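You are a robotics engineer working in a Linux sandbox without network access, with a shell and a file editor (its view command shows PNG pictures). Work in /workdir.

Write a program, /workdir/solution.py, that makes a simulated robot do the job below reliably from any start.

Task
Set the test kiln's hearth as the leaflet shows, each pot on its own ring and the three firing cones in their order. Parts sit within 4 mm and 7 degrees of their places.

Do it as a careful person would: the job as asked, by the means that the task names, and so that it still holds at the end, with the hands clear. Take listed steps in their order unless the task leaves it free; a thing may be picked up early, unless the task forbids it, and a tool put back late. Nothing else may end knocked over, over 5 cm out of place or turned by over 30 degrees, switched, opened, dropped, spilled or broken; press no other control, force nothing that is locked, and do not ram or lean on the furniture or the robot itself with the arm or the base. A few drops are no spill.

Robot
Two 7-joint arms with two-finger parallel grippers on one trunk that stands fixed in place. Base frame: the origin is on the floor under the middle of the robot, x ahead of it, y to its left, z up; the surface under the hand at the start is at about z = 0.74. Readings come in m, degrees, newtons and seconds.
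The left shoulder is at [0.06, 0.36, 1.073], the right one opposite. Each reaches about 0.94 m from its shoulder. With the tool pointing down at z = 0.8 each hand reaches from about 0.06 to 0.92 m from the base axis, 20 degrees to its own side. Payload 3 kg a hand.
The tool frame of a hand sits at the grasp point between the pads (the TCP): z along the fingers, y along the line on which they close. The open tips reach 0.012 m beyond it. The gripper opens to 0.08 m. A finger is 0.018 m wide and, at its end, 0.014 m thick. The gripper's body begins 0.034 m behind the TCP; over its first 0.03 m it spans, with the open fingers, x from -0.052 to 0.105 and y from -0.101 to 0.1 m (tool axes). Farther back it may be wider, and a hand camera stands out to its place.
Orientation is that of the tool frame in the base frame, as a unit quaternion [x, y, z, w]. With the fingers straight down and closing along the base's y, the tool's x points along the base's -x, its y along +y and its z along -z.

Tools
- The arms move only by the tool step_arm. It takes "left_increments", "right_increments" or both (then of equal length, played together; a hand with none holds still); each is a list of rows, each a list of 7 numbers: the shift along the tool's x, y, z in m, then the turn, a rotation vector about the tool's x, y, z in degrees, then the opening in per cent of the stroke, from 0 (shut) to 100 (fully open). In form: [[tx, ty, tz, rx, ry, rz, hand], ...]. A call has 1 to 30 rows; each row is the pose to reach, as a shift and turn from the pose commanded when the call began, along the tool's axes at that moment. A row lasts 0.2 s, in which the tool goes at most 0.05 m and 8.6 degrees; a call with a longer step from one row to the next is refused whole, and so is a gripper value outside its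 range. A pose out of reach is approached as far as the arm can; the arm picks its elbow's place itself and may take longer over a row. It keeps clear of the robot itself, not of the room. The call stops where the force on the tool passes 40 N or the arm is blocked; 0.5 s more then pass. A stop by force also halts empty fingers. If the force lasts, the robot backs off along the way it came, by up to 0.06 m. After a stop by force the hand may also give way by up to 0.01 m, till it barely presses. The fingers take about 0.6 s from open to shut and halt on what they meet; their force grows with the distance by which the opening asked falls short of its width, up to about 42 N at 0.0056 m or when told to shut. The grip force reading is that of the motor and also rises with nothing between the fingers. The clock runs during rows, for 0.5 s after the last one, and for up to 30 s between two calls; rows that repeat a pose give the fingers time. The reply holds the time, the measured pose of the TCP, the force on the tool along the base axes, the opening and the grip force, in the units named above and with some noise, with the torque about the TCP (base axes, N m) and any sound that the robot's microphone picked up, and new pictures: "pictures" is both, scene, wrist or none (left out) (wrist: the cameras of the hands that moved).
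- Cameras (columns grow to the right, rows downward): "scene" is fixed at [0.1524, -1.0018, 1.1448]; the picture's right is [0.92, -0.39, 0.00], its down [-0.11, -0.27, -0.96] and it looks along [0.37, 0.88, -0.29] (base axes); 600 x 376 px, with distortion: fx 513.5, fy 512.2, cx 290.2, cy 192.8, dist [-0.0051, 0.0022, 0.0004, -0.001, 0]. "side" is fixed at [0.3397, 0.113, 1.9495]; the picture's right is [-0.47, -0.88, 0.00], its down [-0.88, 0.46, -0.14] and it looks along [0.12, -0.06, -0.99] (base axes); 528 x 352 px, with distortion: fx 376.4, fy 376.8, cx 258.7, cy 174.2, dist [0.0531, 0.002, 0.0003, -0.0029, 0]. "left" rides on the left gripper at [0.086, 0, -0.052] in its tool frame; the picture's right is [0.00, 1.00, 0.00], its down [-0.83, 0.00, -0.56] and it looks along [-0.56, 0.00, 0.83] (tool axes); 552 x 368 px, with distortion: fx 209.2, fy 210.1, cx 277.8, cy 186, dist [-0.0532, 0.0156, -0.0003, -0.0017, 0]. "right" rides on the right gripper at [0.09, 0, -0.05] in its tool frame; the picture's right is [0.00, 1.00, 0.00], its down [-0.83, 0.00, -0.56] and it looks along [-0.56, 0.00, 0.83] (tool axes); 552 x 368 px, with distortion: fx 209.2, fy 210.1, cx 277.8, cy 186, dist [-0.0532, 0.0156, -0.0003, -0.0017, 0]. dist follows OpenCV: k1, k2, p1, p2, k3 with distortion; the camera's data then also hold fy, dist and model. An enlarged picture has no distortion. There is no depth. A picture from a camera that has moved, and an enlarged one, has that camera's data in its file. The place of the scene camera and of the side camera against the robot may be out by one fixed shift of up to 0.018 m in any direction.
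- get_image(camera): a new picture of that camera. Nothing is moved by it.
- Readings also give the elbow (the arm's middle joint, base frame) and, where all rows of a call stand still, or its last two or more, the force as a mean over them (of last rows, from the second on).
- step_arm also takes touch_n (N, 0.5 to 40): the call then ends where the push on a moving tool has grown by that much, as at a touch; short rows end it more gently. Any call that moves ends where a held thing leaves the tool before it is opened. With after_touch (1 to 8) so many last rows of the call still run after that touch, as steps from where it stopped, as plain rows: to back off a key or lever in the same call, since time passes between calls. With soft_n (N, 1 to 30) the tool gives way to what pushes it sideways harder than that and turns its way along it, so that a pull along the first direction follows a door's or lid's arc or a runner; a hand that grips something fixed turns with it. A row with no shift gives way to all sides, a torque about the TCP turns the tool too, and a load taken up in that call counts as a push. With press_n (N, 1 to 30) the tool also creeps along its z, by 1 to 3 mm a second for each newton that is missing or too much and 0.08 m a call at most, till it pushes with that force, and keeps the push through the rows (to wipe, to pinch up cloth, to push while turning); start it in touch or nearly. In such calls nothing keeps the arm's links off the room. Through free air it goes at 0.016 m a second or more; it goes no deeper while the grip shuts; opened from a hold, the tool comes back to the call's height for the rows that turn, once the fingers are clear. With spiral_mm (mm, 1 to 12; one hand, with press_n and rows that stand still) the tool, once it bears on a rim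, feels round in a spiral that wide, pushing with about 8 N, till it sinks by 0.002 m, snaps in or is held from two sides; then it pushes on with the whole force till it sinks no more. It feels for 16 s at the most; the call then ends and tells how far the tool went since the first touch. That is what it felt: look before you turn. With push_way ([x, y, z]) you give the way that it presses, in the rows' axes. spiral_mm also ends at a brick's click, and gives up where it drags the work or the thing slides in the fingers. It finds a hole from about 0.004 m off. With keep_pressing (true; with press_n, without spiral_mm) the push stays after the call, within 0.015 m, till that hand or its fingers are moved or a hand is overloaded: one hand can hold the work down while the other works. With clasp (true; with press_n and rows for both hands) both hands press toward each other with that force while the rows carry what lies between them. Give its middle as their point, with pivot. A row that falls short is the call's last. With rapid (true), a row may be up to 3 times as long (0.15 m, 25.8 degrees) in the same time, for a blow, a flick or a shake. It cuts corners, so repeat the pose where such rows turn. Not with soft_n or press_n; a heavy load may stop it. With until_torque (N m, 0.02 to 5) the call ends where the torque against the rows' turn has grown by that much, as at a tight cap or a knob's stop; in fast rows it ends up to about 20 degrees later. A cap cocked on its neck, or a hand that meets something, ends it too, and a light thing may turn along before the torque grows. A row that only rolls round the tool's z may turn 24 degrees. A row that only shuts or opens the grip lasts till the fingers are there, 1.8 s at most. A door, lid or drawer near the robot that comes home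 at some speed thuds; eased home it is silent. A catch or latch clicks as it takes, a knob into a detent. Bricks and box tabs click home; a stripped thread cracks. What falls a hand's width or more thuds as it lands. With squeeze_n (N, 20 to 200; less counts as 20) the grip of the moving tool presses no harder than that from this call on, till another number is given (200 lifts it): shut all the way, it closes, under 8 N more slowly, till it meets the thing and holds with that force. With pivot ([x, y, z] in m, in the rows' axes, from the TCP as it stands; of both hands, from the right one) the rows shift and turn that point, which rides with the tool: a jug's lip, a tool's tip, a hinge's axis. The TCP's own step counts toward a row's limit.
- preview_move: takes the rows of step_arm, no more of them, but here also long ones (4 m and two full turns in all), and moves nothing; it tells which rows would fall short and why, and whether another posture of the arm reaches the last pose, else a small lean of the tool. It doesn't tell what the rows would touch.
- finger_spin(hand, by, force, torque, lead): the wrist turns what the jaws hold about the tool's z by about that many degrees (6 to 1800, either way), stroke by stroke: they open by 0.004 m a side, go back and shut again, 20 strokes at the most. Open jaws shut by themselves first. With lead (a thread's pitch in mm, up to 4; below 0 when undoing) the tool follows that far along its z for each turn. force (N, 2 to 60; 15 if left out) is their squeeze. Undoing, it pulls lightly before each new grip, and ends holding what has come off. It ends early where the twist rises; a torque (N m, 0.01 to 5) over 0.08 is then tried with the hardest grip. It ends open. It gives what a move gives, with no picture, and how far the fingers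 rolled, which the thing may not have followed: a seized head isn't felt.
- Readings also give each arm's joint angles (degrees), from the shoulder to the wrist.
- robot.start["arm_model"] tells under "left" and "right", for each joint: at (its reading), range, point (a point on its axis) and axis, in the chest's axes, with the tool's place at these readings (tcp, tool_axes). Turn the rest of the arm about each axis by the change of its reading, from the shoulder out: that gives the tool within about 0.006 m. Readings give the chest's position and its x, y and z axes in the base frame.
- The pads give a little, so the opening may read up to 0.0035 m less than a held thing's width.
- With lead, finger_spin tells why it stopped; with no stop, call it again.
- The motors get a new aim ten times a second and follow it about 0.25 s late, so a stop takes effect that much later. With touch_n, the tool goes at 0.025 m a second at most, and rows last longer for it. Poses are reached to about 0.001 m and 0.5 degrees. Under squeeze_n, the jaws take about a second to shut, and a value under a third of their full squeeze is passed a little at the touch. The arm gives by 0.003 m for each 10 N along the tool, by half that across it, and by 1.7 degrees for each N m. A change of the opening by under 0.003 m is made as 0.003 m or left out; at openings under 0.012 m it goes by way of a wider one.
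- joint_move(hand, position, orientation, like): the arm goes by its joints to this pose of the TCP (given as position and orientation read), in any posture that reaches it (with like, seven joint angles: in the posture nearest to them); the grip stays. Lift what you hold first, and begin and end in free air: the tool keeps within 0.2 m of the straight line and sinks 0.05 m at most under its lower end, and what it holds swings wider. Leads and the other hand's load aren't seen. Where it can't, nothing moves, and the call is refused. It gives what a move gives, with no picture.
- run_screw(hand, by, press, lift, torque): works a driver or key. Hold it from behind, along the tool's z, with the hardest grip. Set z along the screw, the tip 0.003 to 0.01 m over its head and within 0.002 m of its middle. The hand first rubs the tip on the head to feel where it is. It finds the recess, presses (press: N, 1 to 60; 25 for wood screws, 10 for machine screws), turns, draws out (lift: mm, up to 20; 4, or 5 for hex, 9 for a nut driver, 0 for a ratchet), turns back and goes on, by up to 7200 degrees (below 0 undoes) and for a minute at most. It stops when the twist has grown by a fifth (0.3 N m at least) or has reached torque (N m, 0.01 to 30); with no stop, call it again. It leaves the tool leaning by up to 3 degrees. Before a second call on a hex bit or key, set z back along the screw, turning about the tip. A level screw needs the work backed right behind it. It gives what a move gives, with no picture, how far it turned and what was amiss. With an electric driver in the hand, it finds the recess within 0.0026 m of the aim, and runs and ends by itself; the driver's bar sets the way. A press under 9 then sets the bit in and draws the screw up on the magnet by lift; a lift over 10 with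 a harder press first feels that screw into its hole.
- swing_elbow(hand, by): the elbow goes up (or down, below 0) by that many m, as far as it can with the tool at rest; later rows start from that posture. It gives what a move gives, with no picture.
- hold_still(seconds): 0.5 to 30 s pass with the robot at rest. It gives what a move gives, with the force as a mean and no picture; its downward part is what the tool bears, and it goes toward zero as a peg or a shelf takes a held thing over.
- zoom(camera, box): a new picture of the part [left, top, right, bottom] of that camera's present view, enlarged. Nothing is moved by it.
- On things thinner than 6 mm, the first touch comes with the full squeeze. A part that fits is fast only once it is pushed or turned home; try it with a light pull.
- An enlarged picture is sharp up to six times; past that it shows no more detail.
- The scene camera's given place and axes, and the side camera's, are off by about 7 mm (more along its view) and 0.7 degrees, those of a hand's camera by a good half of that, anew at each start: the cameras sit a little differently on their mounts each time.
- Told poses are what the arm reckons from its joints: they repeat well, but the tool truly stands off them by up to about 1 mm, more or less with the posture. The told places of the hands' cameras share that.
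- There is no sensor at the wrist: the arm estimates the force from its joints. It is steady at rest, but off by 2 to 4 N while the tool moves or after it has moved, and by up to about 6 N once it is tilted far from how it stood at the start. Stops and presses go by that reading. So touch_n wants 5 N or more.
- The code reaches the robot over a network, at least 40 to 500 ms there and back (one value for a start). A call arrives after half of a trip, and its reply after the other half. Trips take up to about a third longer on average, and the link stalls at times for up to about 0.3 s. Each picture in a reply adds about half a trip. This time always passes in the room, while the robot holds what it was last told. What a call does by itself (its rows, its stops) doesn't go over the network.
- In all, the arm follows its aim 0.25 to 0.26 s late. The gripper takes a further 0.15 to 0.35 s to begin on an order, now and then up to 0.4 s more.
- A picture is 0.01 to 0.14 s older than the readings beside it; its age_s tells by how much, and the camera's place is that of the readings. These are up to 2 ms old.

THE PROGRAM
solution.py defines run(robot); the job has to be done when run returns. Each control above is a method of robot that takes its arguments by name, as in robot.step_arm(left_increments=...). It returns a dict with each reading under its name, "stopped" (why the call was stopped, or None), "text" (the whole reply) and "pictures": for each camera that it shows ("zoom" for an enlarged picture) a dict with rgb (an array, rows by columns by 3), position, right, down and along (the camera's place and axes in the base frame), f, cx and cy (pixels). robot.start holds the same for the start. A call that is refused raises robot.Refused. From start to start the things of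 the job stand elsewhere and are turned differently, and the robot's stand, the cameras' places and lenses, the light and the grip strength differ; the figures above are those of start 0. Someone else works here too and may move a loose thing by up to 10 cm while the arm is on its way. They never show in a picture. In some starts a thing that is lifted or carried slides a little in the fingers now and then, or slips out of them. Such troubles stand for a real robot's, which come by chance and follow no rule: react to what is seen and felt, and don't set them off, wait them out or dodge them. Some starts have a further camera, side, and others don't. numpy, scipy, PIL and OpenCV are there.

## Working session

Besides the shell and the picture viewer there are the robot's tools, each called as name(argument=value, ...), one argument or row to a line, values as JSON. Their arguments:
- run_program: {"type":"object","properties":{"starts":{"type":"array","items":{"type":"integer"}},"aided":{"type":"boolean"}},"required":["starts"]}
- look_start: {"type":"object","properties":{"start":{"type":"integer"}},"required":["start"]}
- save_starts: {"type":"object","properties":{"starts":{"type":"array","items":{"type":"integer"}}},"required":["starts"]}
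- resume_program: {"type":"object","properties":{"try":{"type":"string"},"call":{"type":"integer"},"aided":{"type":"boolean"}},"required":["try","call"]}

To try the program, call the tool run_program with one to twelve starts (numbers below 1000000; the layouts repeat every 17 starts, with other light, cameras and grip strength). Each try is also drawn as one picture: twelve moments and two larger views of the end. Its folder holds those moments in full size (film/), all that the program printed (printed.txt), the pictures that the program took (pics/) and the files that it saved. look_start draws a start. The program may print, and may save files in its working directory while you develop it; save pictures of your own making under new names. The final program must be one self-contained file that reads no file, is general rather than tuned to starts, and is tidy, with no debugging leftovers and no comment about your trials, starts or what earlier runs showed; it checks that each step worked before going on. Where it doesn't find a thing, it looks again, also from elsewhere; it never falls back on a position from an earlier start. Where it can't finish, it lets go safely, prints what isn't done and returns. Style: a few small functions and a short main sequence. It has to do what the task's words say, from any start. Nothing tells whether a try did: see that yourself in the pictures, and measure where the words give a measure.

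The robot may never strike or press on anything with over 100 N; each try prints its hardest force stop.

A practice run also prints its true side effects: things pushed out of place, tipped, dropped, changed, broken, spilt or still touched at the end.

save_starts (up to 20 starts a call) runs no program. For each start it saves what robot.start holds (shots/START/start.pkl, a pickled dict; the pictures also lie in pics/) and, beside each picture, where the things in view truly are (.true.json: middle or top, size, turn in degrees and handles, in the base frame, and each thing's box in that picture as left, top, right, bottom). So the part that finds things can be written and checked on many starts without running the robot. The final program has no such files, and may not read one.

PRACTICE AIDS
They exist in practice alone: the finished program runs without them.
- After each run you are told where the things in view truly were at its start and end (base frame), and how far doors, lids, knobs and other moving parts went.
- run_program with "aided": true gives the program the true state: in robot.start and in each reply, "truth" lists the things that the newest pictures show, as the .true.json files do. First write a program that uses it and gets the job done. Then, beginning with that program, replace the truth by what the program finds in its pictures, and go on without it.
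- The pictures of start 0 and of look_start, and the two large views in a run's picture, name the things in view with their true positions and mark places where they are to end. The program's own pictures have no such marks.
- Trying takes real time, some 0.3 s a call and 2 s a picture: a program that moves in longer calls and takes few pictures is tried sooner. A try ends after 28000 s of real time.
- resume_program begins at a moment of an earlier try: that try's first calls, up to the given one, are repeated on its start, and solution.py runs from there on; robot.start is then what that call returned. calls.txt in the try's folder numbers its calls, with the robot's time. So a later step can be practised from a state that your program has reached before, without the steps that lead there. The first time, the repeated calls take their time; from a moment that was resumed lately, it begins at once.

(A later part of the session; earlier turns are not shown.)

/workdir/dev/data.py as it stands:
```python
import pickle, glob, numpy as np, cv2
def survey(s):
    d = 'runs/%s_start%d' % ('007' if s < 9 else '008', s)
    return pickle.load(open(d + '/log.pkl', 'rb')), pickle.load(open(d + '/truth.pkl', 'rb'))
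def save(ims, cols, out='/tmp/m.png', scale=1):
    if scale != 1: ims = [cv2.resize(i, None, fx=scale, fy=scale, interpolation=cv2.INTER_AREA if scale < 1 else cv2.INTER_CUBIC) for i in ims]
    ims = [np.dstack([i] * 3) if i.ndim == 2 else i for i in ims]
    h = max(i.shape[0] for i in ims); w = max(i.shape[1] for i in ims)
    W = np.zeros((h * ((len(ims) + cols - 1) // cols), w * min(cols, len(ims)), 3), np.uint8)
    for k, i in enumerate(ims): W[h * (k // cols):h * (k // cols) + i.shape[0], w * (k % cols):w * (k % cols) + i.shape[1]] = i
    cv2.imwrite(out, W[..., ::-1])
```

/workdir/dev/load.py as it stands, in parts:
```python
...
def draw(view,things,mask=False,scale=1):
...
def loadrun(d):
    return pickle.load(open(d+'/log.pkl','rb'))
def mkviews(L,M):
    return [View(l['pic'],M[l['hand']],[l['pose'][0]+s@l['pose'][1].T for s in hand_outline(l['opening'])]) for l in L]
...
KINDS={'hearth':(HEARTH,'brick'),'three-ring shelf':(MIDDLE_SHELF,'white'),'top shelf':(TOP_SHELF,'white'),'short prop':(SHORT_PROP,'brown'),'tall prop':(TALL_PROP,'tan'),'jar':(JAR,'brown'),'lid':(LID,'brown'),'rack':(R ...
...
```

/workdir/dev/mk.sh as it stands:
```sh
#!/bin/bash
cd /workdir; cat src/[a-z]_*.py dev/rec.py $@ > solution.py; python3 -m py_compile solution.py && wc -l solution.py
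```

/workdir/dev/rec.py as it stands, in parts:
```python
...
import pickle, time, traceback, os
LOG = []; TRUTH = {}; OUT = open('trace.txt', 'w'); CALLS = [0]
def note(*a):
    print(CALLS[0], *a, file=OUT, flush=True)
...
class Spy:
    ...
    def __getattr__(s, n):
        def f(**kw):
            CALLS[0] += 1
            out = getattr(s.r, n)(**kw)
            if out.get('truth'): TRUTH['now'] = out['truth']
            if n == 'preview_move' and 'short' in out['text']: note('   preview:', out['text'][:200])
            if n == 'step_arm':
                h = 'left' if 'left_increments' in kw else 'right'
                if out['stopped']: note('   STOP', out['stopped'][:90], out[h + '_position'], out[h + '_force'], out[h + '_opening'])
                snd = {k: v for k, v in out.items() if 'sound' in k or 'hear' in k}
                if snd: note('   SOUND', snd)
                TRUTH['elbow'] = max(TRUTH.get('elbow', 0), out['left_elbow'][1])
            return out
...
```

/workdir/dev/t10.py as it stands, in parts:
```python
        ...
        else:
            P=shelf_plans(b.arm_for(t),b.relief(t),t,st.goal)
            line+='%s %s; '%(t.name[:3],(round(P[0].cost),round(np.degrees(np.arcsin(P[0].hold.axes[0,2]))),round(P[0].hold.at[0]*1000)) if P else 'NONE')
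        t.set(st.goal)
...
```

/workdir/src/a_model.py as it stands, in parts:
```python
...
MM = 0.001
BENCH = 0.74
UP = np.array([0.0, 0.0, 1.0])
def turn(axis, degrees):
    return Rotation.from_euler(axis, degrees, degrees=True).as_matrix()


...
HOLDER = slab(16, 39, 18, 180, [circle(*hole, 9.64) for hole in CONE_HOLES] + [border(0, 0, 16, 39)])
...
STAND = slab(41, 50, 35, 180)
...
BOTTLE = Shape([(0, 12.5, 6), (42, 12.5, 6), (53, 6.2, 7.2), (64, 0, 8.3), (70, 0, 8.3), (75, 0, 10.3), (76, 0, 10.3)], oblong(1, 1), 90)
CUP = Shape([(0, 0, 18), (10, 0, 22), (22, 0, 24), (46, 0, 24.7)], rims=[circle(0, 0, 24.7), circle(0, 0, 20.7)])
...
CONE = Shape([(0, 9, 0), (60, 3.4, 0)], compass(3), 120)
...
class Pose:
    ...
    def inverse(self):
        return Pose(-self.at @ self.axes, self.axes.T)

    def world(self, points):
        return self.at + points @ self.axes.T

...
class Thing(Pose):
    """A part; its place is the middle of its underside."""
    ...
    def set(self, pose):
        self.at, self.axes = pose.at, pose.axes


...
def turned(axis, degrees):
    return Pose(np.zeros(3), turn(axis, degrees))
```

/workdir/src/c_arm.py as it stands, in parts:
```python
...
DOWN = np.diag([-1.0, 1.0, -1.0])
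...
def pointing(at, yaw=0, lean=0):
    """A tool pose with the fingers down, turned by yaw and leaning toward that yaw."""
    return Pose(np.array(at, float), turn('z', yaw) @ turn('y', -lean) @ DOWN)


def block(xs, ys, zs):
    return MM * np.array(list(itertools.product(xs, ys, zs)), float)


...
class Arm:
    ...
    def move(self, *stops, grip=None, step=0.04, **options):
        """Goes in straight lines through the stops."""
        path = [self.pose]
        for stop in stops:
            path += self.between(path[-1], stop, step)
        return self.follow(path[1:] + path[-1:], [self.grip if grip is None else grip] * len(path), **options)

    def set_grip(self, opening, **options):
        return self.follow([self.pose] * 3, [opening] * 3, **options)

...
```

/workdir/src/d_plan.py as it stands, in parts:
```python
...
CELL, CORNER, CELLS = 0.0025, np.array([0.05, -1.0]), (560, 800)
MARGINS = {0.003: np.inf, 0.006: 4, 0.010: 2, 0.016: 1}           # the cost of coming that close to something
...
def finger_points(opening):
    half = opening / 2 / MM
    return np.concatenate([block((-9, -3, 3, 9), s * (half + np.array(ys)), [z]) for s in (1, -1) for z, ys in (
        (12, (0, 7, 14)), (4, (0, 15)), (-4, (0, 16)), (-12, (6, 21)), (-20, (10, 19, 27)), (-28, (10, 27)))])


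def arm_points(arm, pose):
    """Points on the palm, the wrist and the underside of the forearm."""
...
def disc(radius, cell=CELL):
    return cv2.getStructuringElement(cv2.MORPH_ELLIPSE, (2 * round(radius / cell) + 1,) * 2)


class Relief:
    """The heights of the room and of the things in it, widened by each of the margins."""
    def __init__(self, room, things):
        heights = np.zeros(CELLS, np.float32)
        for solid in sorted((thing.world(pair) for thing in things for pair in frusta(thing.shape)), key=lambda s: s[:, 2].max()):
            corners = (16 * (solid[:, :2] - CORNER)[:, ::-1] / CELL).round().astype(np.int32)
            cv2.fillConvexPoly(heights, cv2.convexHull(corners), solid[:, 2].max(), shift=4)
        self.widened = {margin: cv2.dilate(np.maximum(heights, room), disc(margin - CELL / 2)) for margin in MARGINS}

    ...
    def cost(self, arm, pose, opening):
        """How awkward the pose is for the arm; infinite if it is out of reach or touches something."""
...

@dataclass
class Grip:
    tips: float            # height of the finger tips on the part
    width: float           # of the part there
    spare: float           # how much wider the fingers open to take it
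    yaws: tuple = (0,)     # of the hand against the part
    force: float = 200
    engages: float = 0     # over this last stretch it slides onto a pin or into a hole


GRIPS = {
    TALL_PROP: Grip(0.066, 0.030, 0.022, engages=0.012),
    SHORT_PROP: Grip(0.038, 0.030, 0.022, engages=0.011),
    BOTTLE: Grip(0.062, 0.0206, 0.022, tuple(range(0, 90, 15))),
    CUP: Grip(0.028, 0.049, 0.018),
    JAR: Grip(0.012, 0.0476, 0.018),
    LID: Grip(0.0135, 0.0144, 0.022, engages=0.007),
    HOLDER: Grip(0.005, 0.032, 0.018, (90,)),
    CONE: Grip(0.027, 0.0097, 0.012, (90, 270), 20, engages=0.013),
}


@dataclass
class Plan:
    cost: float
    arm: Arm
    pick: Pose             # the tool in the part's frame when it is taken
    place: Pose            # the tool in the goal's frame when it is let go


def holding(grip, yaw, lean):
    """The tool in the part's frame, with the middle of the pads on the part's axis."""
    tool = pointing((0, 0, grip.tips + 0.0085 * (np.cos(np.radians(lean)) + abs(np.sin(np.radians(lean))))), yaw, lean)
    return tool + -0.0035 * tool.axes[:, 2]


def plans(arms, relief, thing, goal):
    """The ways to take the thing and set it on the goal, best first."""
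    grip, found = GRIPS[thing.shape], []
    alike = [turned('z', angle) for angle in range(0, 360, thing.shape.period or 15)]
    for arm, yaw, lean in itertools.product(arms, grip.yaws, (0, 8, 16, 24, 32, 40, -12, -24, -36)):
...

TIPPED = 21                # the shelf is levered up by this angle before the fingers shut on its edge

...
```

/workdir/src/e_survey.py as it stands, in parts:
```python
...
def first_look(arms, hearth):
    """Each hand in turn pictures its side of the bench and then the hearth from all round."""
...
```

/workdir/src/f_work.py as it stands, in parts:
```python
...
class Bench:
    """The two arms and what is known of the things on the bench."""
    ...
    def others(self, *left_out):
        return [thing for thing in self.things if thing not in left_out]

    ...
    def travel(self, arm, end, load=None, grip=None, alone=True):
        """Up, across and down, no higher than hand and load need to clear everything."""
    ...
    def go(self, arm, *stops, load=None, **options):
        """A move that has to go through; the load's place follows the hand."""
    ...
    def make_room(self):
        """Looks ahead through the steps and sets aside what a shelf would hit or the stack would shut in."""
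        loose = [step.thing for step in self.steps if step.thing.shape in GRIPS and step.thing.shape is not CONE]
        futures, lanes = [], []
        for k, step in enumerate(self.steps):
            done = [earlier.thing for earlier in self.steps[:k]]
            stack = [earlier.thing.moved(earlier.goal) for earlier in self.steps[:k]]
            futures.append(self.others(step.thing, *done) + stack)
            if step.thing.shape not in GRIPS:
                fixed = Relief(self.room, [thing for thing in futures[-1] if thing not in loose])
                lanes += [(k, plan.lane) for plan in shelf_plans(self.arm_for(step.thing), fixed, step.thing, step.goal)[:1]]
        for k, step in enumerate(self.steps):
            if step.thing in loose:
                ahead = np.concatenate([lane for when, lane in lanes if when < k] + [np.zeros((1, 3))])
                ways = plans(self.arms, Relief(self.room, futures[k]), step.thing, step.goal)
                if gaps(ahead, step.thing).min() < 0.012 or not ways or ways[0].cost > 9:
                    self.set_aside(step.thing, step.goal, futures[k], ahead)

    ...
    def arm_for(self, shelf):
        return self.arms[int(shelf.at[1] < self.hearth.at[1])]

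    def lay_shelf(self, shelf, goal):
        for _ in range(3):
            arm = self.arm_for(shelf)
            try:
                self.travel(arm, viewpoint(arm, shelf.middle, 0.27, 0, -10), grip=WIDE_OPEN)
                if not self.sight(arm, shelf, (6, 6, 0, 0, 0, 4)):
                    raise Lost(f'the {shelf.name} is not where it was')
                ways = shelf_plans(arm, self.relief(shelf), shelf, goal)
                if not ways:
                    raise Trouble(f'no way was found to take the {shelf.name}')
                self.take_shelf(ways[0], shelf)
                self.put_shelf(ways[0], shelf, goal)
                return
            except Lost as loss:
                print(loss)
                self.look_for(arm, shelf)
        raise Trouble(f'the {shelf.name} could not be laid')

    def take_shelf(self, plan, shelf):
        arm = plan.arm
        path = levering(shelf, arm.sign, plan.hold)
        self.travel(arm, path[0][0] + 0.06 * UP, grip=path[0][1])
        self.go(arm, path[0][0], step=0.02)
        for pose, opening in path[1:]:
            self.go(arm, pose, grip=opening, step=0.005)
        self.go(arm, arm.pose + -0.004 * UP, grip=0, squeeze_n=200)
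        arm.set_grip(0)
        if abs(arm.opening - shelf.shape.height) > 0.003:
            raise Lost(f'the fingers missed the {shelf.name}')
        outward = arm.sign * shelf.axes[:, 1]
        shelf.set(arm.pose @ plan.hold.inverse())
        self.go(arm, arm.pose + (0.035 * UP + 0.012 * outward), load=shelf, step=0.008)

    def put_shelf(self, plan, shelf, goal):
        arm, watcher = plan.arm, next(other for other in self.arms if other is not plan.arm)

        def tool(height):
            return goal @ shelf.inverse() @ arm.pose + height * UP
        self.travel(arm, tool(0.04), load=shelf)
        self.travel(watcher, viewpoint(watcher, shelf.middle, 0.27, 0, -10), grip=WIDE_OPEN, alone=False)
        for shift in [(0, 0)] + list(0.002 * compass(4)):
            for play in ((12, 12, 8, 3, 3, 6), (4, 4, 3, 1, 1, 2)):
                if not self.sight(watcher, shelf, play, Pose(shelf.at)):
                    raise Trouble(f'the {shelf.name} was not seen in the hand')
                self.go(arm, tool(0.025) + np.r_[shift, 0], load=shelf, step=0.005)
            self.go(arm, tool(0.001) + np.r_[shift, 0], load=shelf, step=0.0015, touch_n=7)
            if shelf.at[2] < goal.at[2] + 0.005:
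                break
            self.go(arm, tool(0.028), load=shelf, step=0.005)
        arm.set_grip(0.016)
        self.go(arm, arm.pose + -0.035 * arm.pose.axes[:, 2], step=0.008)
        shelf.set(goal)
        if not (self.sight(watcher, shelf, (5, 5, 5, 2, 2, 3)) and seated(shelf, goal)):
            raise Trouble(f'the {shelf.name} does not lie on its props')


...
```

```bash
cd /workdir; python3 - <<'EOF'
p='src/d_plan.py'; s=open(p).read()
i=s.index('TIPPED = 21')
s=s[:i]+'''@dataclass
class ShelfPlan:
    cost: float
    arm: Arm
    slant: float           # of the fingers, away from the robot
    hold: Pose             # the tool in the shelf's frame
    lane: np.ndarray = None        # points that the hand and the shelf sweep over


def hinged(y, degrees):
    """A turn about the line along x that runs through this y."""
    return Pose(np.array([0, y, 0])) @ turned('x', degrees) @ Pose(np.array([0, -y, 0]))


def shelf_holding(side, slant, offset):
    """The tool in a shelf's frame: level, with the finger tips 22 mm in from the edge at that side."""
    axes = turn('x', -90 * side) @ turn('y', -slant) @ DOWN
    return Pose(np.array([offset, side * 0.078, 0.004]) - 0.012 * axes[:, 2], axes)


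def levering(shelf, plan):
    """Tool poses and openings that bring one finger under the shelf's edge and lever it up on its stand."""
    side, steeper, path = plan.arm.sign, 0.16 * plan.slant, []
    for lifted, slope, opening, back in ((0, 42, 0.08, 0.045), (0, 42, 0.08, 0), (5, 38, 0.066, 0), (10, 33, 0.047, 0),
                                         (15, 28, 0.03, 0), (21, 22, 0.016, 0)):
        early = 1 - lifted / 21
        tool = plan.hold + (0, -side * (0.007 - MM * steeper * early), opening / 2 - 0.004) + -back * plan.hold.axes[:, 2]
        path.append((shelf @ hinged(-0.05 * side, side * lifted) @ hinged(0.1 * side, side * (slope + steeper * early - lifted)) @ tool, opening))
    return path


def landing(goal, side):
    """The shelf resting on the far prop, its held edge still a little high so that the palm clears the stand."""
    return goal @ hinged(-0.078 * side, 1.5 * side)


def leaving(goal, plan):
    """Tool poses and openings that let the shelf down and draw the fingers off it."""
    side = plan.arm.sign
    tilted = goal @ hinged(0.1 * side, 12 * side) @ plan.hold + 0.003 * UP
    return [(landing(goal, side) @ plan.hold, 0.028), (tilted, 0.028), (tilted + -0.035 * tilted.axes[:, 2], 0.028)]


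def shelf_plans(arm, room, things, shelf, goal):
    """The ways to take the shelf by its outer edge and lay it on the goal, best first."""
    relief, found = Relief(np.where(room > BENCH + 0.01, room, 0), things), []
    for slant, offset in itertools.product((0, 10, 18, 26, 34), (-0.008, 0.004, 0.016)):
        plan = ShelfPlan(0.1 * slant + 50 * abs(offset - 0.004), arm, slant, shelf_holding(arm.sign, slant, offset))
        paths = levering(shelf, plan), leaving(goal, plan)
        plan.cost += sum(max(relief.cost(arm, pose, opening) for pose, opening in path) for path in paths)
        if plan.cost < np.inf:
            swept = [np.r_[arm_points(arm, pose), pose.world(finger_points(opening))] for pose, opening in sum(paths, [])]
            plan.lane = np.concatenate(swept + [shelf.world(block(range(-87, 88, 6), range(-110, 111, 10), [-25]))])
            found.append(plan)
    return sorted(found, key=lambda plan: plan.cost)
'''
s=s.replace("self.widened = {margin: cv2.dilate(np.maximum(heights, room), disc(margin - CELL / 2)) for margin in MARGINS}","self.widened = {margin: cv2.dilate(np.maximum(heights, room), disc(margin - CELL / 2)) for margin in MARGINS}")
open(p,'w').write(s)
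p='src/f_work.py'; s=open(p).read()
s=s.replace('''                fixed = Relief(self.room, [thing for thing in futures[-1] if thing not in loose])
                lanes += [(k, plan.lane) for plan in shelf_plans(self.arm_for(step.thing), fixed, step.thing, step.goal)[:1]]''','''                fixed = [thing for thing in futures[-1] if thing not in loose]
                lanes += [(k, plan.lane) for plan in shelf_plans(self.arm_for(step.thing), self.room, fixed, step.thing, step.goal)[:1]]''')
s=s.replace("ways = shelf_plans(arm, self.relief(shelf), shelf, goal)","ways = shelf_plans(arm, self.room, self.others(shelf), shelf, goal)")
s=s.replace("path = levering(shelf, arm.sign, plan.hold)","path = levering(shelf, plan)")
s=s.replace("            return goal @ shelf.inverse() @ arm.pose + height * UP\n        self.travel(arm, tool(0.04)","            return landing(goal, arm.sign) @ shelf.inverse() @ arm.pose + height * UP\n        self.travel(arm, tool(0.04)")
s=s.replace("if shelf.at[2] < goal.at[2] + 0.005:","if shelf.at[2] < goal.at[2] + 0.007:")
s=s.replace('''        arm.set_grip(0.016)
        self.go(arm, arm.pose + -0.035 * arm.pose.axes[:, 2], step=0.008)
''','''        plan.hold = shelf.inverse() @ arm.pose
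        for opening in (0.014, 0.020):
            arm.set_grip(opening)
        for pose, opening in leaving(goal, plan):
            self.go(arm, pose, grip=opening, step=0.008)
''')
open(p,'w').write(s)
p='dev/t10.py'; s=open(p).read()
s=s.replace("P=shelf_plans(b.arm_for(t),b.relief(t),t,st.goal)","P=shelf_plans(b.arm_for(t),b.room,b.others(t),t,st.goal)")
s=s.replace("round(np.degrees(np.arcsin(P[0].hold.axes[0,2]))),round(P[0].hold.at[0]*1000))","P[0].slant,round(P[0].hold.at[0]*1000),round((abs(t.at[1]-b.hearth.at[1])-.214)*1000))")
open(p,'w').write(s)
EOF
export OMP_NUM_THREADS=1; (python3 dev/t10.py 0 1 2 3 4 5 6 7 8 > /tmp/a.txt 2>&1 &  python3 dev/t10.py 9 10 11 12 13 14 15 16 > /tmp/b.txt 2>&1; wait); cat /tmp/a.txt /tmp/b.txt
```

```text
0 front -0.255 thr (2, 0, 4, 22); top (1, 0, 4, 51);  8
1 front -0.255 [aside short prop [-0.06  0.17]] [aside jar [-0.03 -0.05]] thr (2, 0, 4, 83); top (0, 0, 4, 72);  54
2 front -0.255 [aside short prop [-0.05  0.  ]] [aside lid [-0.14 -0.17]] thr (2, 0, 4, 54); top (0, 0, 4, 51);  39
3 front -0.258 [aside black bottle [-0.23 -0.01]] black bottle 13; thr (7, 18, -12, 4); top (1, 0, 4, 51); yellow cone 8;  20
4 front -0.255 thr (3, 0, 4, 87); top (0, 0, 4, 35); yellow cone 7;  9
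5 front -0.255 [aside jar [-0.07  0.01]] thr (3, 0, 4, 12); top (0, 0, 4, 36); yellow cone 6;  22
6 front -0.260 [aside black bottle [-0.11  0.32]] [aside red cup [-0.04 -0.01]] [aside lid [-0.  -0.1]] black bottle 10; thr (8, 18, -12, 14); red cup 8; top (2, 10, 2, 37); cone holder NONE; yellow cone 7;  40
7 front -0.258 [aside short prop [-0.14 -0.01]] [aside short prop [-0.07  0.02]] [aside lid [-0.   -0.04]] thr (4, 10, 2, 28); red cup 7; top (1, 0, 4, 27);  46
8 front -0.258 thr NONE; top (3, 10, 2, 6); cone holder NONE;  9
9 front -0.255 thr (2, 0, 4, 57); top (0, 0, 4, 44);  8
10 front -0.255 thr (4, 0, 4, 15); top (0, 0, 4, 6);  11
11 front -0.258 [aside lid [-0.04  0.01]] blue bottle 7; thr (3, 0, 4, 78); top (1, 0, 4, 22); yellow cone 7; green cone 7;  22
12 front -0.255 [aside cone holder [-0.05  0.04]] [aside jar [-0.03 -0.03]] thr (3, 0, 4, 7); top (1, 0, 4, 38);  23
13 front -0.255 [aside jar [-0.01 -0.07]] thr (4, 0, 4, 29); top (1, 0, 4, 50); yellow cone 6;  21
14 front -0.255 [aside lid [-0.02 -0.1 ]] thr (3, 0, 4, 63); top (1, 0, 4, 59);  22
15 front -0.255 thr (3, 0, 4, 69); top (1, 0, 4, 91); cone holder NONE;  11
16 front -0.255 thr (2, 0, 4, 31); top (0, 0, 4, 48); yellow cone 6;  9
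```

```bash
cd /workdir; dev/mk.sh
```

```text
1225 solution.py
```

run_program(
  starts=[0],
  aided=true,
)

```text
start 0: the program ran to its end; ended at 307 s after 187 calls; force stops 0; side effects: none; picture: runs/014_start0/film.png
truly, at the start (base frame, m): tall kiln prop middle [0.464, 0.43, 0.793], turned 45.0 degrees; tall kiln prop middle [0.464, 0.054, 0.793], turned -160.0 degrees; tall kiln prop middle [0.713, 0.093, 0.793], turned -66.0 degrees; green bud bottle middle [0.749, -0.073, 0.778], turned 137.0 degrees; black bud bottle middle [0.384, -0.342, 0.778], turned 93.0 degrees; blue bud bottle middle [0.475, -0.197, 0.778], turned 37.0 degrees; three-ring kiln shelf middle [0.577, 0.236, 0.779], turned -87.0 degrees; short kiln prop middle [0.799, 0.042, 0.779], turned -106.0 degrees; short kiln prop middle [0.441, 0.294, 0.779], turned 46.0 degrees; short kiln prop middle [0.41, 0.216, 0.779], turned -105.0 degrees; white sake cup middle [0.565, -0.507, 0.763], turned 172.0 degrees; red sake cup middle [0.457, -0.3, 0.763], turned 154.0 degrees; yellow sake cup middle [0.383, -0.22, 0.763], turned 3.0 degrees; top kiln shelf middle [0.62, -0.265, 0.779], turned -90.0 degrees; brown salt jar middle [0.484, -0.407, 0.759], turned 88.0 degrees; salt jar lid middle [0.651, -0.493, 0.753], turned 178.0 degrees
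truly, at the end (base frame, m): tall kiln prop middle [0.525, 0.0, 0.834], turned -15.0 degrees; tall kiln prop middle [0.645, -0.078, 0.834], turned -175.0 degrees; tall kiln prop middle [0.645, 0.078, 0.834], turned -81.0 degrees; green bud bottle middle [0.54, 0.063, 0.818], turned 2.0 degrees; black bud bottle middle [0.63, 0.001, 0.818], turned 92.0 degrees; blue bud bottle middle [0.54, -0.062, 0.818], turned -3.0 degrees; three-ring kiln shelf middle [0.586, 0.0, 0.872], turned -89.0 degrees; short kiln prop middle [0.799, 0.042, 0.779], turned -106.0 degrees; short kiln prop middle [0.441, 0.294, 0.779], turned 46.0 degrees; short kiln prop middle [0.41, 0.216, 0.779], turned -105.0 degrees; white sake cup middle [0.565, -0.507, 0.763], turned 172.0 degrees; red sake cup middle [0.457, -0.3, 0.763], turned 154.0 degrees; yellow sake cup middle [0.383, -0.22, 0.763], turned 3.0 degrees; top kiln shelf middle [0.62, -0.265, 0.779], turned -90.0 degrees; brown salt jar middle [0.484, -0.407, 0.759], turned 88.0 degrees; salt jar lid middle [0.651, -0.493, 0.753], turned 178.0 degrees
Not finished: no way was found to take the short prop to its place
```

```bash
cd /workdir; cat runs/014_start0/trace.txt
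```

```text
41 transfer tall prop [0.464 0.054 0.741] -> [60.0, -78.0, 40.0]
42 take right cost 0.1 pick [ 0. -0. -0.] place -15.0
43    OFF right [-1.2, -1.4, -2.2] 0.2 at [0.464 0.054 0.88 ] stretch 0.491 [163.7, -46.0, -113.8, 117.9, -54.0, 54.5, 79.9]
44   fit tall prop  share 0.83 moved [-0.2, 0.2, 0.0] tilt 0.0 dyaw 0.0 z 0.7405 ('err', [-0.2, 0.7, 1.0], 0, '')
47   shut 0.03 41.8 [-0.3, 0.2, -0.4]
50   fit tall prop held share 1.00 moved [0.7, -1.1, -0.5] tilt 1.2 dyaw 0.0 z 0.8055 ('err', [-0.0, -0.1, -0.0], 0, '')
55   fit tall prop  share 0.95 moved [-1.1, 0.4, 0.0] tilt 0.0 dyaw 0.0 z 0.7805 ('err', [-0.8, 0.9, 1.0], 0, '')
55 transfer tall prop [0.713 0.093 0.741] -> [60.0, 78.0, 40.0]
56 take left cost 0.4 pick [  0.  -0. -60.] place -75.0
58    OFF left [0.0, 1.7, -2.2] 0.4 at [0.713 0.093 0.88 ] stretch 0.617 [-2.1, 44.8, 30.4, 87.7, -26.2, 54.8, -23.5]
59   fit tall prop  share 0.90 moved [0.2, 1.2, 0.0] tilt 0.0 dyaw 0.0 z 0.7405 ('err', [0.2, 1.5, 1.0], 0, '')
62   shut 0.03 41.9 [1.0, 0.1, 0.2]
65   fit tall prop held share 0.99 moved [-0.1, -1.2, -0.5] tilt 0.6 dyaw -0.0 z 0.8064 ('err', [0.7, 0.8, -0.2], 0, '')
70   fit tall prop  share 0.94 moved [-0.4, 0.4, 0.0] tilt 0.0 dyaw 0.0 z 0.7805 ('err', [-0.2, 0.9, 1.0], 0, '')
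70 transfer tall prop [0.464 0.431 0.741] -> [-60.0, -0.0, 40.0]
71 take left cost 0.0 pick [  0.  -0. -30.] place -90.0
73   fit tall prop  share 1.00 moved [0.6, 0.8, 0.0] tilt 0.0 dyaw 0.0 z 0.7405 ('err', [0.3, 1.8, 1.0], 0, '')
76   shut 0.0298 42.0 [0.3, -0.2, -0.1]
79   fit tall prop held share 0.98 moved [-1.3, 0.4, -0.2] tilt 0.8 dyaw 0.0 z 0.8055 ('err', [-0.2, -0.0, 0.0], 1, '')
84   fit tall prop  share 0.96 moved [-0.2, 0.2, 0.0] tilt 0.0 dyaw 0.0 z 0.7805 ('err', [0.0, 0.6, 1.0], 0, '')
84 transfer black bottle [ 0.383 -0.341  0.741] -> [46.0, 0.0, 40.0]
85    preview: right hand would fall short: row 3, 4 (row 3: the arm would meet the other arm; short by 0.108 m and 0.0 degrees; no clear posture reaches the last pose from here; it does with the tool turned by [29.
86    preview: right hand would fall short: row 4, 5 (row 4: the arm would meet the other arm; short by 0.108 m and 22.0 degrees; no clear posture reaches the last pose from here; it does with the tool turned by [29
87    preview: right hand would fall short: row 3, 4 (row 3: the arm would meet the other arm; short by 0.108 m and 0.0 degrees; no clear posture reaches the last pose from here; it does with the tool turned by [30.
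88    preview: left hand would fall short: row 1, 2 (row 1: the arm would meet the other arm; short by 0.019 m and 3.0 degrees; another posture of the arm reaches the last pose)
89 take left cost 1.4 pick [  -6.    5. -133.] place -135.0
91   fit black bottle  share 0.65 moved [0.9, 0.7, 0.0] tilt 0.0 dyaw 4.1 z 0.7405 ('err', [0.2, 1.3, 0.5], 0, 3)
94   shut 0.018 42.2 [0.6, 0.4, 0.7]
97   fit black bottle held share 0.82 moved [-3.3, -2.0, 1.4] tilt 5.6 dyaw 0.2 z 0.7951 ('err', [0.4, 1.1, 0.9], 0, 3)
99    OFF left [0.9, 0.1, 2.1] 0.4 at [ 0.63  -0.002  0.855] stretch 0.588 [-6.2, 48.8, 45.7, 95.4, -39.6, 53.4, -81.0]
101    OFF left [-1.0, -0.3, -2.1] 0.0 at [ 0.631 -0.001  0.891] stretch 0.588 [-7.3, 45.9, 47.6, 95.6, -37.4, 56.0, -81.9]
102   fit black bottle  share 0.56 moved [2.9, 1.9, 0.0] tilt 0.0 dyaw -0.7 z 0.7805 ('err', [-0.8, 0.4, 0.5], 0, 3)
103 take left cost 0.4 pick [ -0.   0. -61.] place -60.0
105   fit black bottle  share 0.58 moved [0.4, 0.4, 0.0] tilt 0.0 dyaw -4.6 z 0.7805 ('err', [-0.4, 0.8, 0.5], 0, -1)
108   shut 0.018 41.7 [-1.3, -1.3, -0.2]
111   fit black bottle held share 0.88 moved [1.5, -2.6, 0.8] tilt 4.3 dyaw -0.6 z 0.7958 ('err', [0.7, 1.1, 0.7], 1, -2)
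116   fit black bottle  share 0.64 moved [0.1, 0.5, 0.0] tilt 0.0 dyaw -1.1 z 0.7805 ('err', [1.4, -0.0, 0.5], 0, -3)
116 transfer green bottle [ 0.749 -0.072  0.741] -> [-44.0, 64.0, 40.0]
117    preview: right hand would fall short: row 2, 3, 4, 5, 6 (row 2: the arm would meet the other arm; short by 0.035 m and 3.0 degrees; no clear posture reaches the last pose from here; it does with the tool turne
118    preview: right hand would fall short: row 2, 3, 4, 5, 6 (row 2: the arm would meet the other arm; short by 0.035 m and 2.0 degrees; no clear posture reaches the last pose from here; it does with the tool turne
119    preview: right hand would fall short: row 4, 5 (row 4: the arm would meet the other arm; short by 0.246 m and 41.0 degrees; no clear posture reaches the last pose from here; it does with the tool turned by [0.
120    preview: right hand would fall short: row 3, 4, 5, 6, 7, 8 (row 3: the arm would meet the other arm; short by 0.177 m and 50.0 degrees; no clear posture reaches the last pose from here; it does with the tool t
121    preview: right hand would fall short: row 2, 3, 4, 5, 6 (row 2: the arm would meet the other arm; short by 0.035 m and 4.0 degrees; no clear posture reaches the last pose from here; it does with the tool turne
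122 take left cost 3.8 pick [  -3.  -12. -193.] place 30.0
124   fit green bottle  share 0.56 moved [-1.3, 0.6, 0.0] tilt 0.0 dyaw -1.8 z 0.7405 ('err', [-1.4, 1.3, 0.5], 0, -2)
127   shut 0.018 41.9 [0.2, 0.2, 0.0]
131   fit green bottle held share 0.88 moved [-0.2, 1.9, 1.2] tilt 2.5 dyaw 0.0 z 0.7947 ('err', [-0.7, 0.6, 1.6], 0, -1)
136   fit green bottle  share 0.59 moved [-0.1, 0.1, 0.0] tilt 0.0 dyaw 0.6 z 0.7805 ('err', [1.1, 1.5, 0.5], 0, -1)
136 transfer blue bottle [ 0.476 -0.197  0.741] -> [-44.0, -64.0, 40.0]
137 take right cost 0.1 pick [ 0. -0. -9.] place -45.0
140   fit blue bottle  share 0.69 moved [-1.1, 0.2, 0.0] tilt 0.0 dyaw 3.4 z 0.7405 ('err', [-0.5, 0.4, 0.5], 0, 3)
143   shut 0.018 41.8 [-0.4, 1.1, -0.9]
146   fit blue bottle held share 0.87 moved [1.5, -3.0, 1.7] tilt 5.7 dyaw -1.2 z 0.7976 ('err', [-1.3, 0.8, 2.4], 1, 2)
148    STOP stopped in row 4 (right hand): the force on the tool changed by as much as was asked; the  [0.5438, -0.0657, 0.8563] [-1.3, 0.5, -0.3] 0.018
151   fit blue bottle  share 0.67 moved [-0.0, 1.1, 0.0] tilt 0.0 dyaw -1.5 z 0.7805 ('err', [1.3, -0.4, 0.5], 0, 1)
151 lay_shelf three-ring shelf [0.577 0.236 0.776] -> [0.0, 0.0, 128.0]
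154   fit three-ring shelf  share 0.98 moved [-0.4, 0.5, 0.0] tilt 0.0 dyaw 0.1 z 0.7755 ('err', [-0.2, 0.6, 0.5], 0, 0)
154 take_shelf left cost 2.0 hold [16.0, 90.0, 4.0] [ 0. -1. -0.]
163   shut 0.0079 42.0 [-0.1, -4.0, 3.2]
168   fit three-ring shelf held share 0.98 moved [0.2, 0.5, 0.5] tilt 1.7 dyaw -0.3 z 0.9111 ('err', [0.2, 0.4, 0.1], 2, 0)
170   fit three-ring shelf held share 0.97 moved [0.2, -0.4, -0.1] tilt 1.7 dyaw 0.1 z 0.8954 ('err', [0.2, 0.8, 0.4], 2, 0)
178   fit three-ring shelf held share 0.95 moved [0.5, -0.7, -0.0] tilt 0.1 dyaw 0.6 z 0.8685 ('err', [-0.2, -0.2, 0.5], 0, 0)
178 transfer short prop [0.799 0.042 0.741] -> [60.0, -78.0, 136.0]
179    preview: left hand would fall short: row 4, 5, 6, 7, 8 (row 4: joint 6 at its end (1 is at the shoulder); short by 0.015 m and 57.0 degrees; no clear posture reaches the last pose from here; it does with the t
180    preview: left hand would fall short: row 4, 5, 6 (row 4: the arm would meet the other arm; short by 0.042 m and 21.0 degrees; no clear posture reaches the last pose from here)
181    preview: left hand would fall short: row 4, 5, 6 (row 4: the arm would meet the other arm; short by 0.029 m and 12.0 degrees; no clear posture reaches the last pose from here)
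182    preview: right hand would fall short: row 1, 2, 3 (row 1: joint 1 at its end (1 is at the shoulder); short by 0.091 m and 14.0 degrees; another posture of the arm reaches the last pose)
183    preview: right hand would fall short: row 1, 2, 3 (row 1: joint 1 at its end (1 is at the shoulder); short by 0.147 m and 12.0 degrees; another posture of the arm reaches the last pose)
184    preview: left hand would fall short: row 5, 6 (row 5: the arm is stretched; short by 0.247 m and 315.0 degrees; another posture of the arm reaches the last pose)
184   !! Trouble no way was found to take the short prop to its place
186    OFF left [-0.8, -2.0, 0.8] 0.4 at [0.33 0.42 1.08] stretch 0.285 [-38.7, -57.3, 22.8, 160.3, 19.3, 75.3, -30.8]
187 end elbow y 0.4818 hearth [5.85261071e-01 4.63835864e-04 7.40533628e-01] cpu 32 real 205
```

View /workdir/runs/014_start0/film.png

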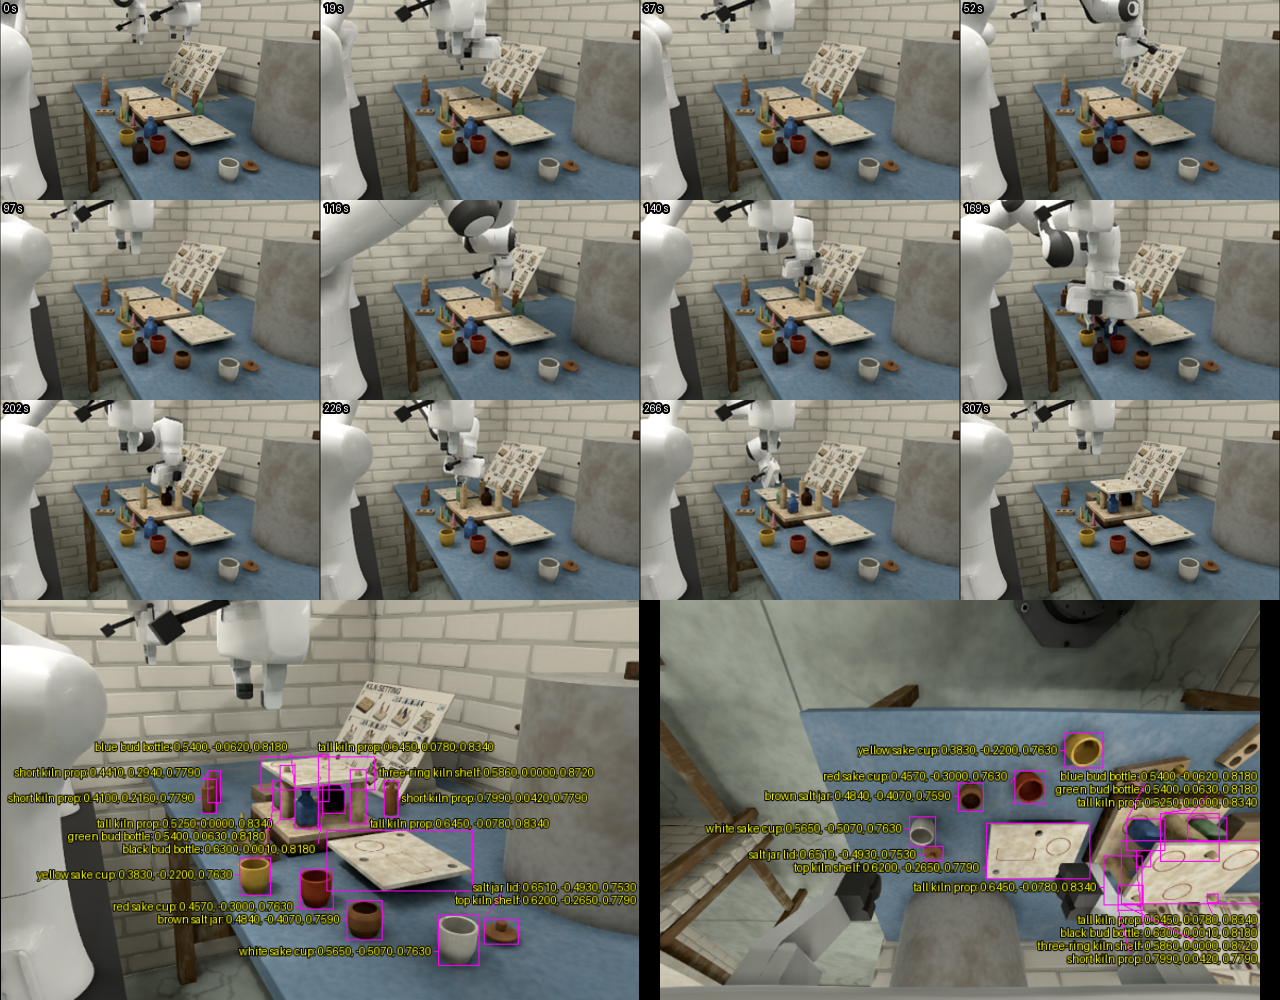

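```bash
cd /workdir; ls runs/014_start0; head -c 1500 runs/014_start0/calls.txt; python3 - <<'EOF'
import pickle,numpy as np
s=pickle.load(open('shots/0/start.pkl','rb'))
np.set_printoptions(precision=4,suppress=True,linewidth=150)
for h in ('left','right'):
    m=s['arm_model'][h]
    for k,v in m.items(): print(h,k,np.array(v).tolist())
print(s.keys())
EOF
```

```text
calls.txt
film
film.png
log.pkl
pics
printed.txt
solution.py
trace.txt
1 2.8 s step_arm
2 5.7 s step_arm
3 7.5 s step_arm
4 7.6 s get_image
5 10.2 s step_arm
6 10.2 s get_image
7 12.9 s step_arm
8 12.9 s get_image
9 15.3 s step_arm
10 15.4 s get_image
11 18.8 s step_arm
12 18.8 s zoom
13 21.7 s step_arm
14 21.7 s zoom
15 24.8 s step_arm
16 24.8 s zoom
17 28.1 s step_arm
18 28.1 s zoom
19 31.4 s step_arm
20 31.4 s zoom
21 36.9 s step_arm
22 38.2 s step_arm
23 40.2 s step_arm
24 40.3 s get_image
25 42.2 s step_arm
26 42.3 s get_image
27 45.1 s step_arm
28 45.2 s get_image
29 46.9 s step_arm
30 47.0 s get_image
31 52.2 s step_arm
32 52.3 s zoom
33 55.1 s step_arm
34 55.2 s zoom
35 58.2 s step_arm
36 58.3 s zoom
37 61.5 s step_arm
38 61.6 s zoom
39 64.8 s step_arm
40 64.9 s zoom
41 69.2 s step_arm
42 96.5 s preview_move
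43 99.9 s step_arm
44 100.0 s zoom
45 101.3 s step_arm
46 104.0 s step_arm
47 105.6 s step_arm
48 107.0 s step_arm
49 109.6 s step_arm
50 109.7 s zoom
51 110.9 s step_arm
52 114.3 s step_arm
53 115.9 s step_arm
54 117.9 s step_arm
55 117.9 s zoom
56 118.3 s preview_move
57 121.5 s step_arm
58 125.1 s step_arm
59 125.2 s zoom
60 126.3 s step_arm
61 129.1 s step_arm
62 131.1 s step_arm
63 132.5 s step_arm
64 134.1 s step_arm
65 134.2 s zoom
66 135.4 s step_arm
67 138.8 s step_arm
68 140.4 s step_arm
69 142.4 s step_arm
70 142.4 s zoom
71 142.8 s preview_move
72 145.6 s step_arm
73 145.7 s zoom
74 147.0 s step_arm
75 149.8 s step_arm
76 151.3 s step_arm
77 152.9 s step_arm
78 156.9 s step_arm
79 157.0 s zoom
80 158.3 s step_arm
81 161.8left at [4.48, 4.06, 0.08, 120.39, -0.05, 55.45, 4.66]
left range [[-164.0, 164.0], [-99.0, 99.0], [-164.0, 164.0], [6.0, 174.0], [-164.0, 164.0], [-33.0, 179.0], [-209.0, 119.0]]
left point [[0.06, 0.36, 0.0], [0.06, 0.36, 0.0], [0.0823, 0.3583, 0.3152], [0.1643, 0.3517, 0.3094], [0.5265, 0.3228, 0.1602], [0.5265, 0.3228, 0.1602], [0.6144, 0.3158, 0.0533]]
left axis [[0.0, 0.0, -1.0], [0.0781, 0.9969, 0.0], [-0.0706, 0.0055, -0.9975], [0.0796, 0.9968, -0.0001], [-0.822, 0.0657, 0.5657], [0.0801, 0.9968, 0.0006], [-0.0018, -0.0004, 1.0]]
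left slides [False, False, False, False, False, False, False]
left tcp [0.6146, 0.3158, -0.0467]
left tool_axes [[-1.0, -0.0011, -0.0018], [-0.0011, 1.0, 0.0004], [0.0018, 0.0004, -1.0]]
right at [17.02, 7.1, 5.34, 108.39, -0.73, 64.51, 22.62]
right range [[-164.0, 164.0], [-99.0, 99.0], [-164.0, 164.0], [6.0, 174.0], [-164.0, 164.0], [-33.0, 179.0], [-209.0, 119.0]]
right point [[0.06, -0.36, 0.0], [0.06, -0.36, 0.0], [0.0974, -0.3486, 0.3136], [0.1731, -0.3174, 0.3034], [0.5262, -0.1713, 0.2128], [0.5262, -0.1713, 0.2128], [0.6075, -0.1374, 0.1059]]
right axis [[0.0, 0.0, 1.0], [-0.2927, 0.9562, 0.0], [0.1182, 0.0362, 0.9923], [-0.3797, 0.925, 0.0115], [0.8334, 0.3475, -0.4299], [-0.3848, 0.923, 0.0], [0.0006, 0.0002, -1.0]]
right slides [False, False, False, False, False, False, False]
right tcp [0.6075, -0.1374, 0.0059]
right tool_axes [[-1.0, -0.0002, -0.0006], [-0.0002, 1.0, 0.0002], [0.0006, 0.0002, -1.0]]
dict_keys(['stopped', 'text', 't', 'left_position', 'left_orientation', 'left_force', 'left_moment', 'left_opening', 'left_finger_force', 'left_joint angles', 'left_elbow', 'right_position', 'right_orientation', 'right_force', 'right_moment', 'right_opening', 'right_finger_force', 'right_joint angles', 'right_elbow', 'chest position', 'chest axes', 'pictures', 'arm_model'])
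```

```bash
cd /workdir; cat >> dev/load.py <<'EOF'
def kind(n):
    if n=='cone holder': return HOLDER,'brick'
    if n=='stand': return STAND,''
    return KINDS.get(n) or ({'cup':CUP,'bottle':BOTTLE,'cone':CONE}[n.split()[1]],n.split()[0])
def mk(n,at,ax): return Thing(np.array(at),np.array(ax),n,*kind(n))
def showcalls(D,calls,out='/tmp/m.png',cols=3,which='after',scale=1,over=True):
    ims=[]
    for l in D['log']:
        if l['call'] in calls:
            v=mkviews([l],D['mounts'])[0]
            im=np.ascontiguousarray(draw(v,[mk(f['name'],*f[which]) for f in l.get('fits',[])] if over else [],mask=over,scale=scale))
            cv2.putText(im,str(l['call']),(4,16),0,0.55,(255,255,0),1); ims.append(im)
    h=max(i.shape[0] for i in ims); w=max(i.shape[1] for i in ims)
    W=np.zeros((h*((len(ims)+cols-1)//cols),w*min(cols,len(ims)),3),np.uint8)
    for k,i in enumerate(ims): W[h*(k//cols):h*(k//cols)+i.shape[0],w*(k%cols):w*(k%cols)+i.shape[1]]=i
    cv2.imwrite(out,W[...,::-1])
EOF
cat > dev/show.py <<'EOF'
from load import *
a=sys.argv[1:]; kw={}
while a[0].startswith('-'):
    k=a.pop(0)
    if k=='-c': kw['cols']=int(a.pop(0))
    if k=='-s': kw['scale']=float(a.pop(0))
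    if k=='-b': kw['which']='before'
    if k=='-n': kw['over']=False
showcalls(loadrun('runs/'+a[0]),set(map(int,a[1:])),**kw)
EOF
python3 dev/show.py -c 3 014_start0 91 97 102 124 131 136 140 146 151; python3 -c "
from PIL import Image; print(Image.open('/tmp/m.png').size)"
```

```text
(1656, 1116)
```

View /tmp/m.png

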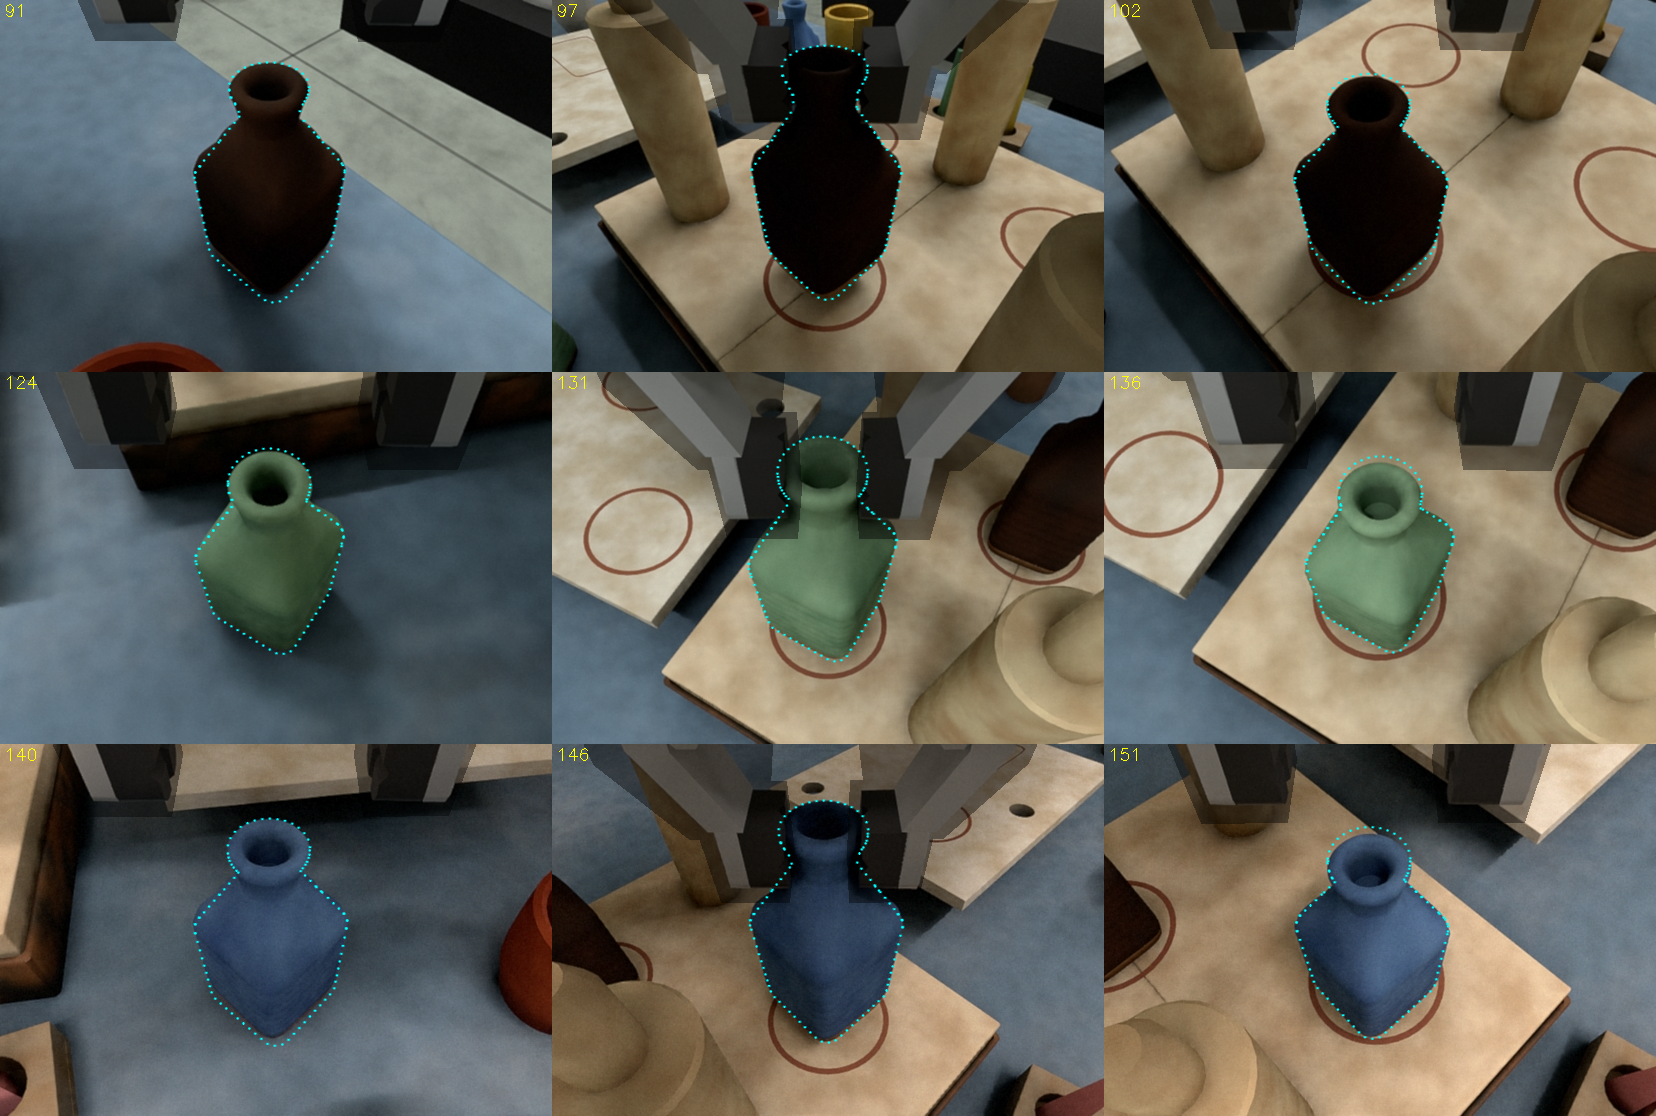

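```bash
cd /workdir; python3 - <<'EOF'
p='dev/rec.py'; s=open(p).read()
s=s.replace("""                TRUTH['elbow'] = max(""","""                print(CALLS[0], h, out[h + '_position'], [round(a) for a in out[h + '_joint angles']], out[h + '_elbow'], out[h + '_force'], out[h + '_opening'], file=JOINTS, flush=True)
                TRUTH['elbow'] = max(""")
s=s.replace("CALLS = [0]\n","CALLS = [0]; JOINTS = open('joints.txt', 'w')\n")
open(p,'w').write(s)
EOF
cat > dev/e4.py <<'EOF'
def run(robot):
    robot = Spy(robot)
    b = Bench(robot)
    first_look(b.arms, b.hearth)
    for arm in b.arms:
        s = arm.sign
        for at, yaw in (((0.464, -0.054*s, 0.95), 0), ((0.645, 0.078*s, 0.95), -15), ((0.33,0.42*s,1.08),0), ((0.4, 0.3*s, 0.9), -90),((0.645, 0.0*s, 0.95), 40), ((0.33,0.42*s,1.08),0), ((0.8, -0.05*s, 0.9), -120),((0.645, 0.0*s, 0.95), 40), ((0.33,0.42*s,1.08),0)):
            arm.move(pointing(at, yaw))
        r = robot.joint_move(hand=arm.side, position=[0.45, 0.42*s, 1.08], orientation=[0, 1, 0, 0], like=[0, -20, 0, 140, 0, 60, 0])
        print(r['text'][:600]); arm.reading = r
        for at, yaw in (((0.464, -0.054*s, 0.95), 0), ((0.645, 0.078*s, 0.95), -15), ((0.45,0.42*s,1.08),0), ((0.4, 0.3*s, 0.9), -90),((0.645, 0.0*s, 0.95), 40), ((0.45,0.42*s,1.08),0), ((0.8, -0.05*s, 0.9), -120),((0.645, 0.0*s, 0.95), 40), ((0.45,0.42*s,1.08),0)):
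            arm.move(pointing(at, yaw))
EOF
sed -i 's/0.9), -90)/0.97), -90)/; s/0.9), -120)/0.97), -120)/' dev/e4.py; dev/mk.sh dev/e4.py
```

```text
1238 solution.py
```

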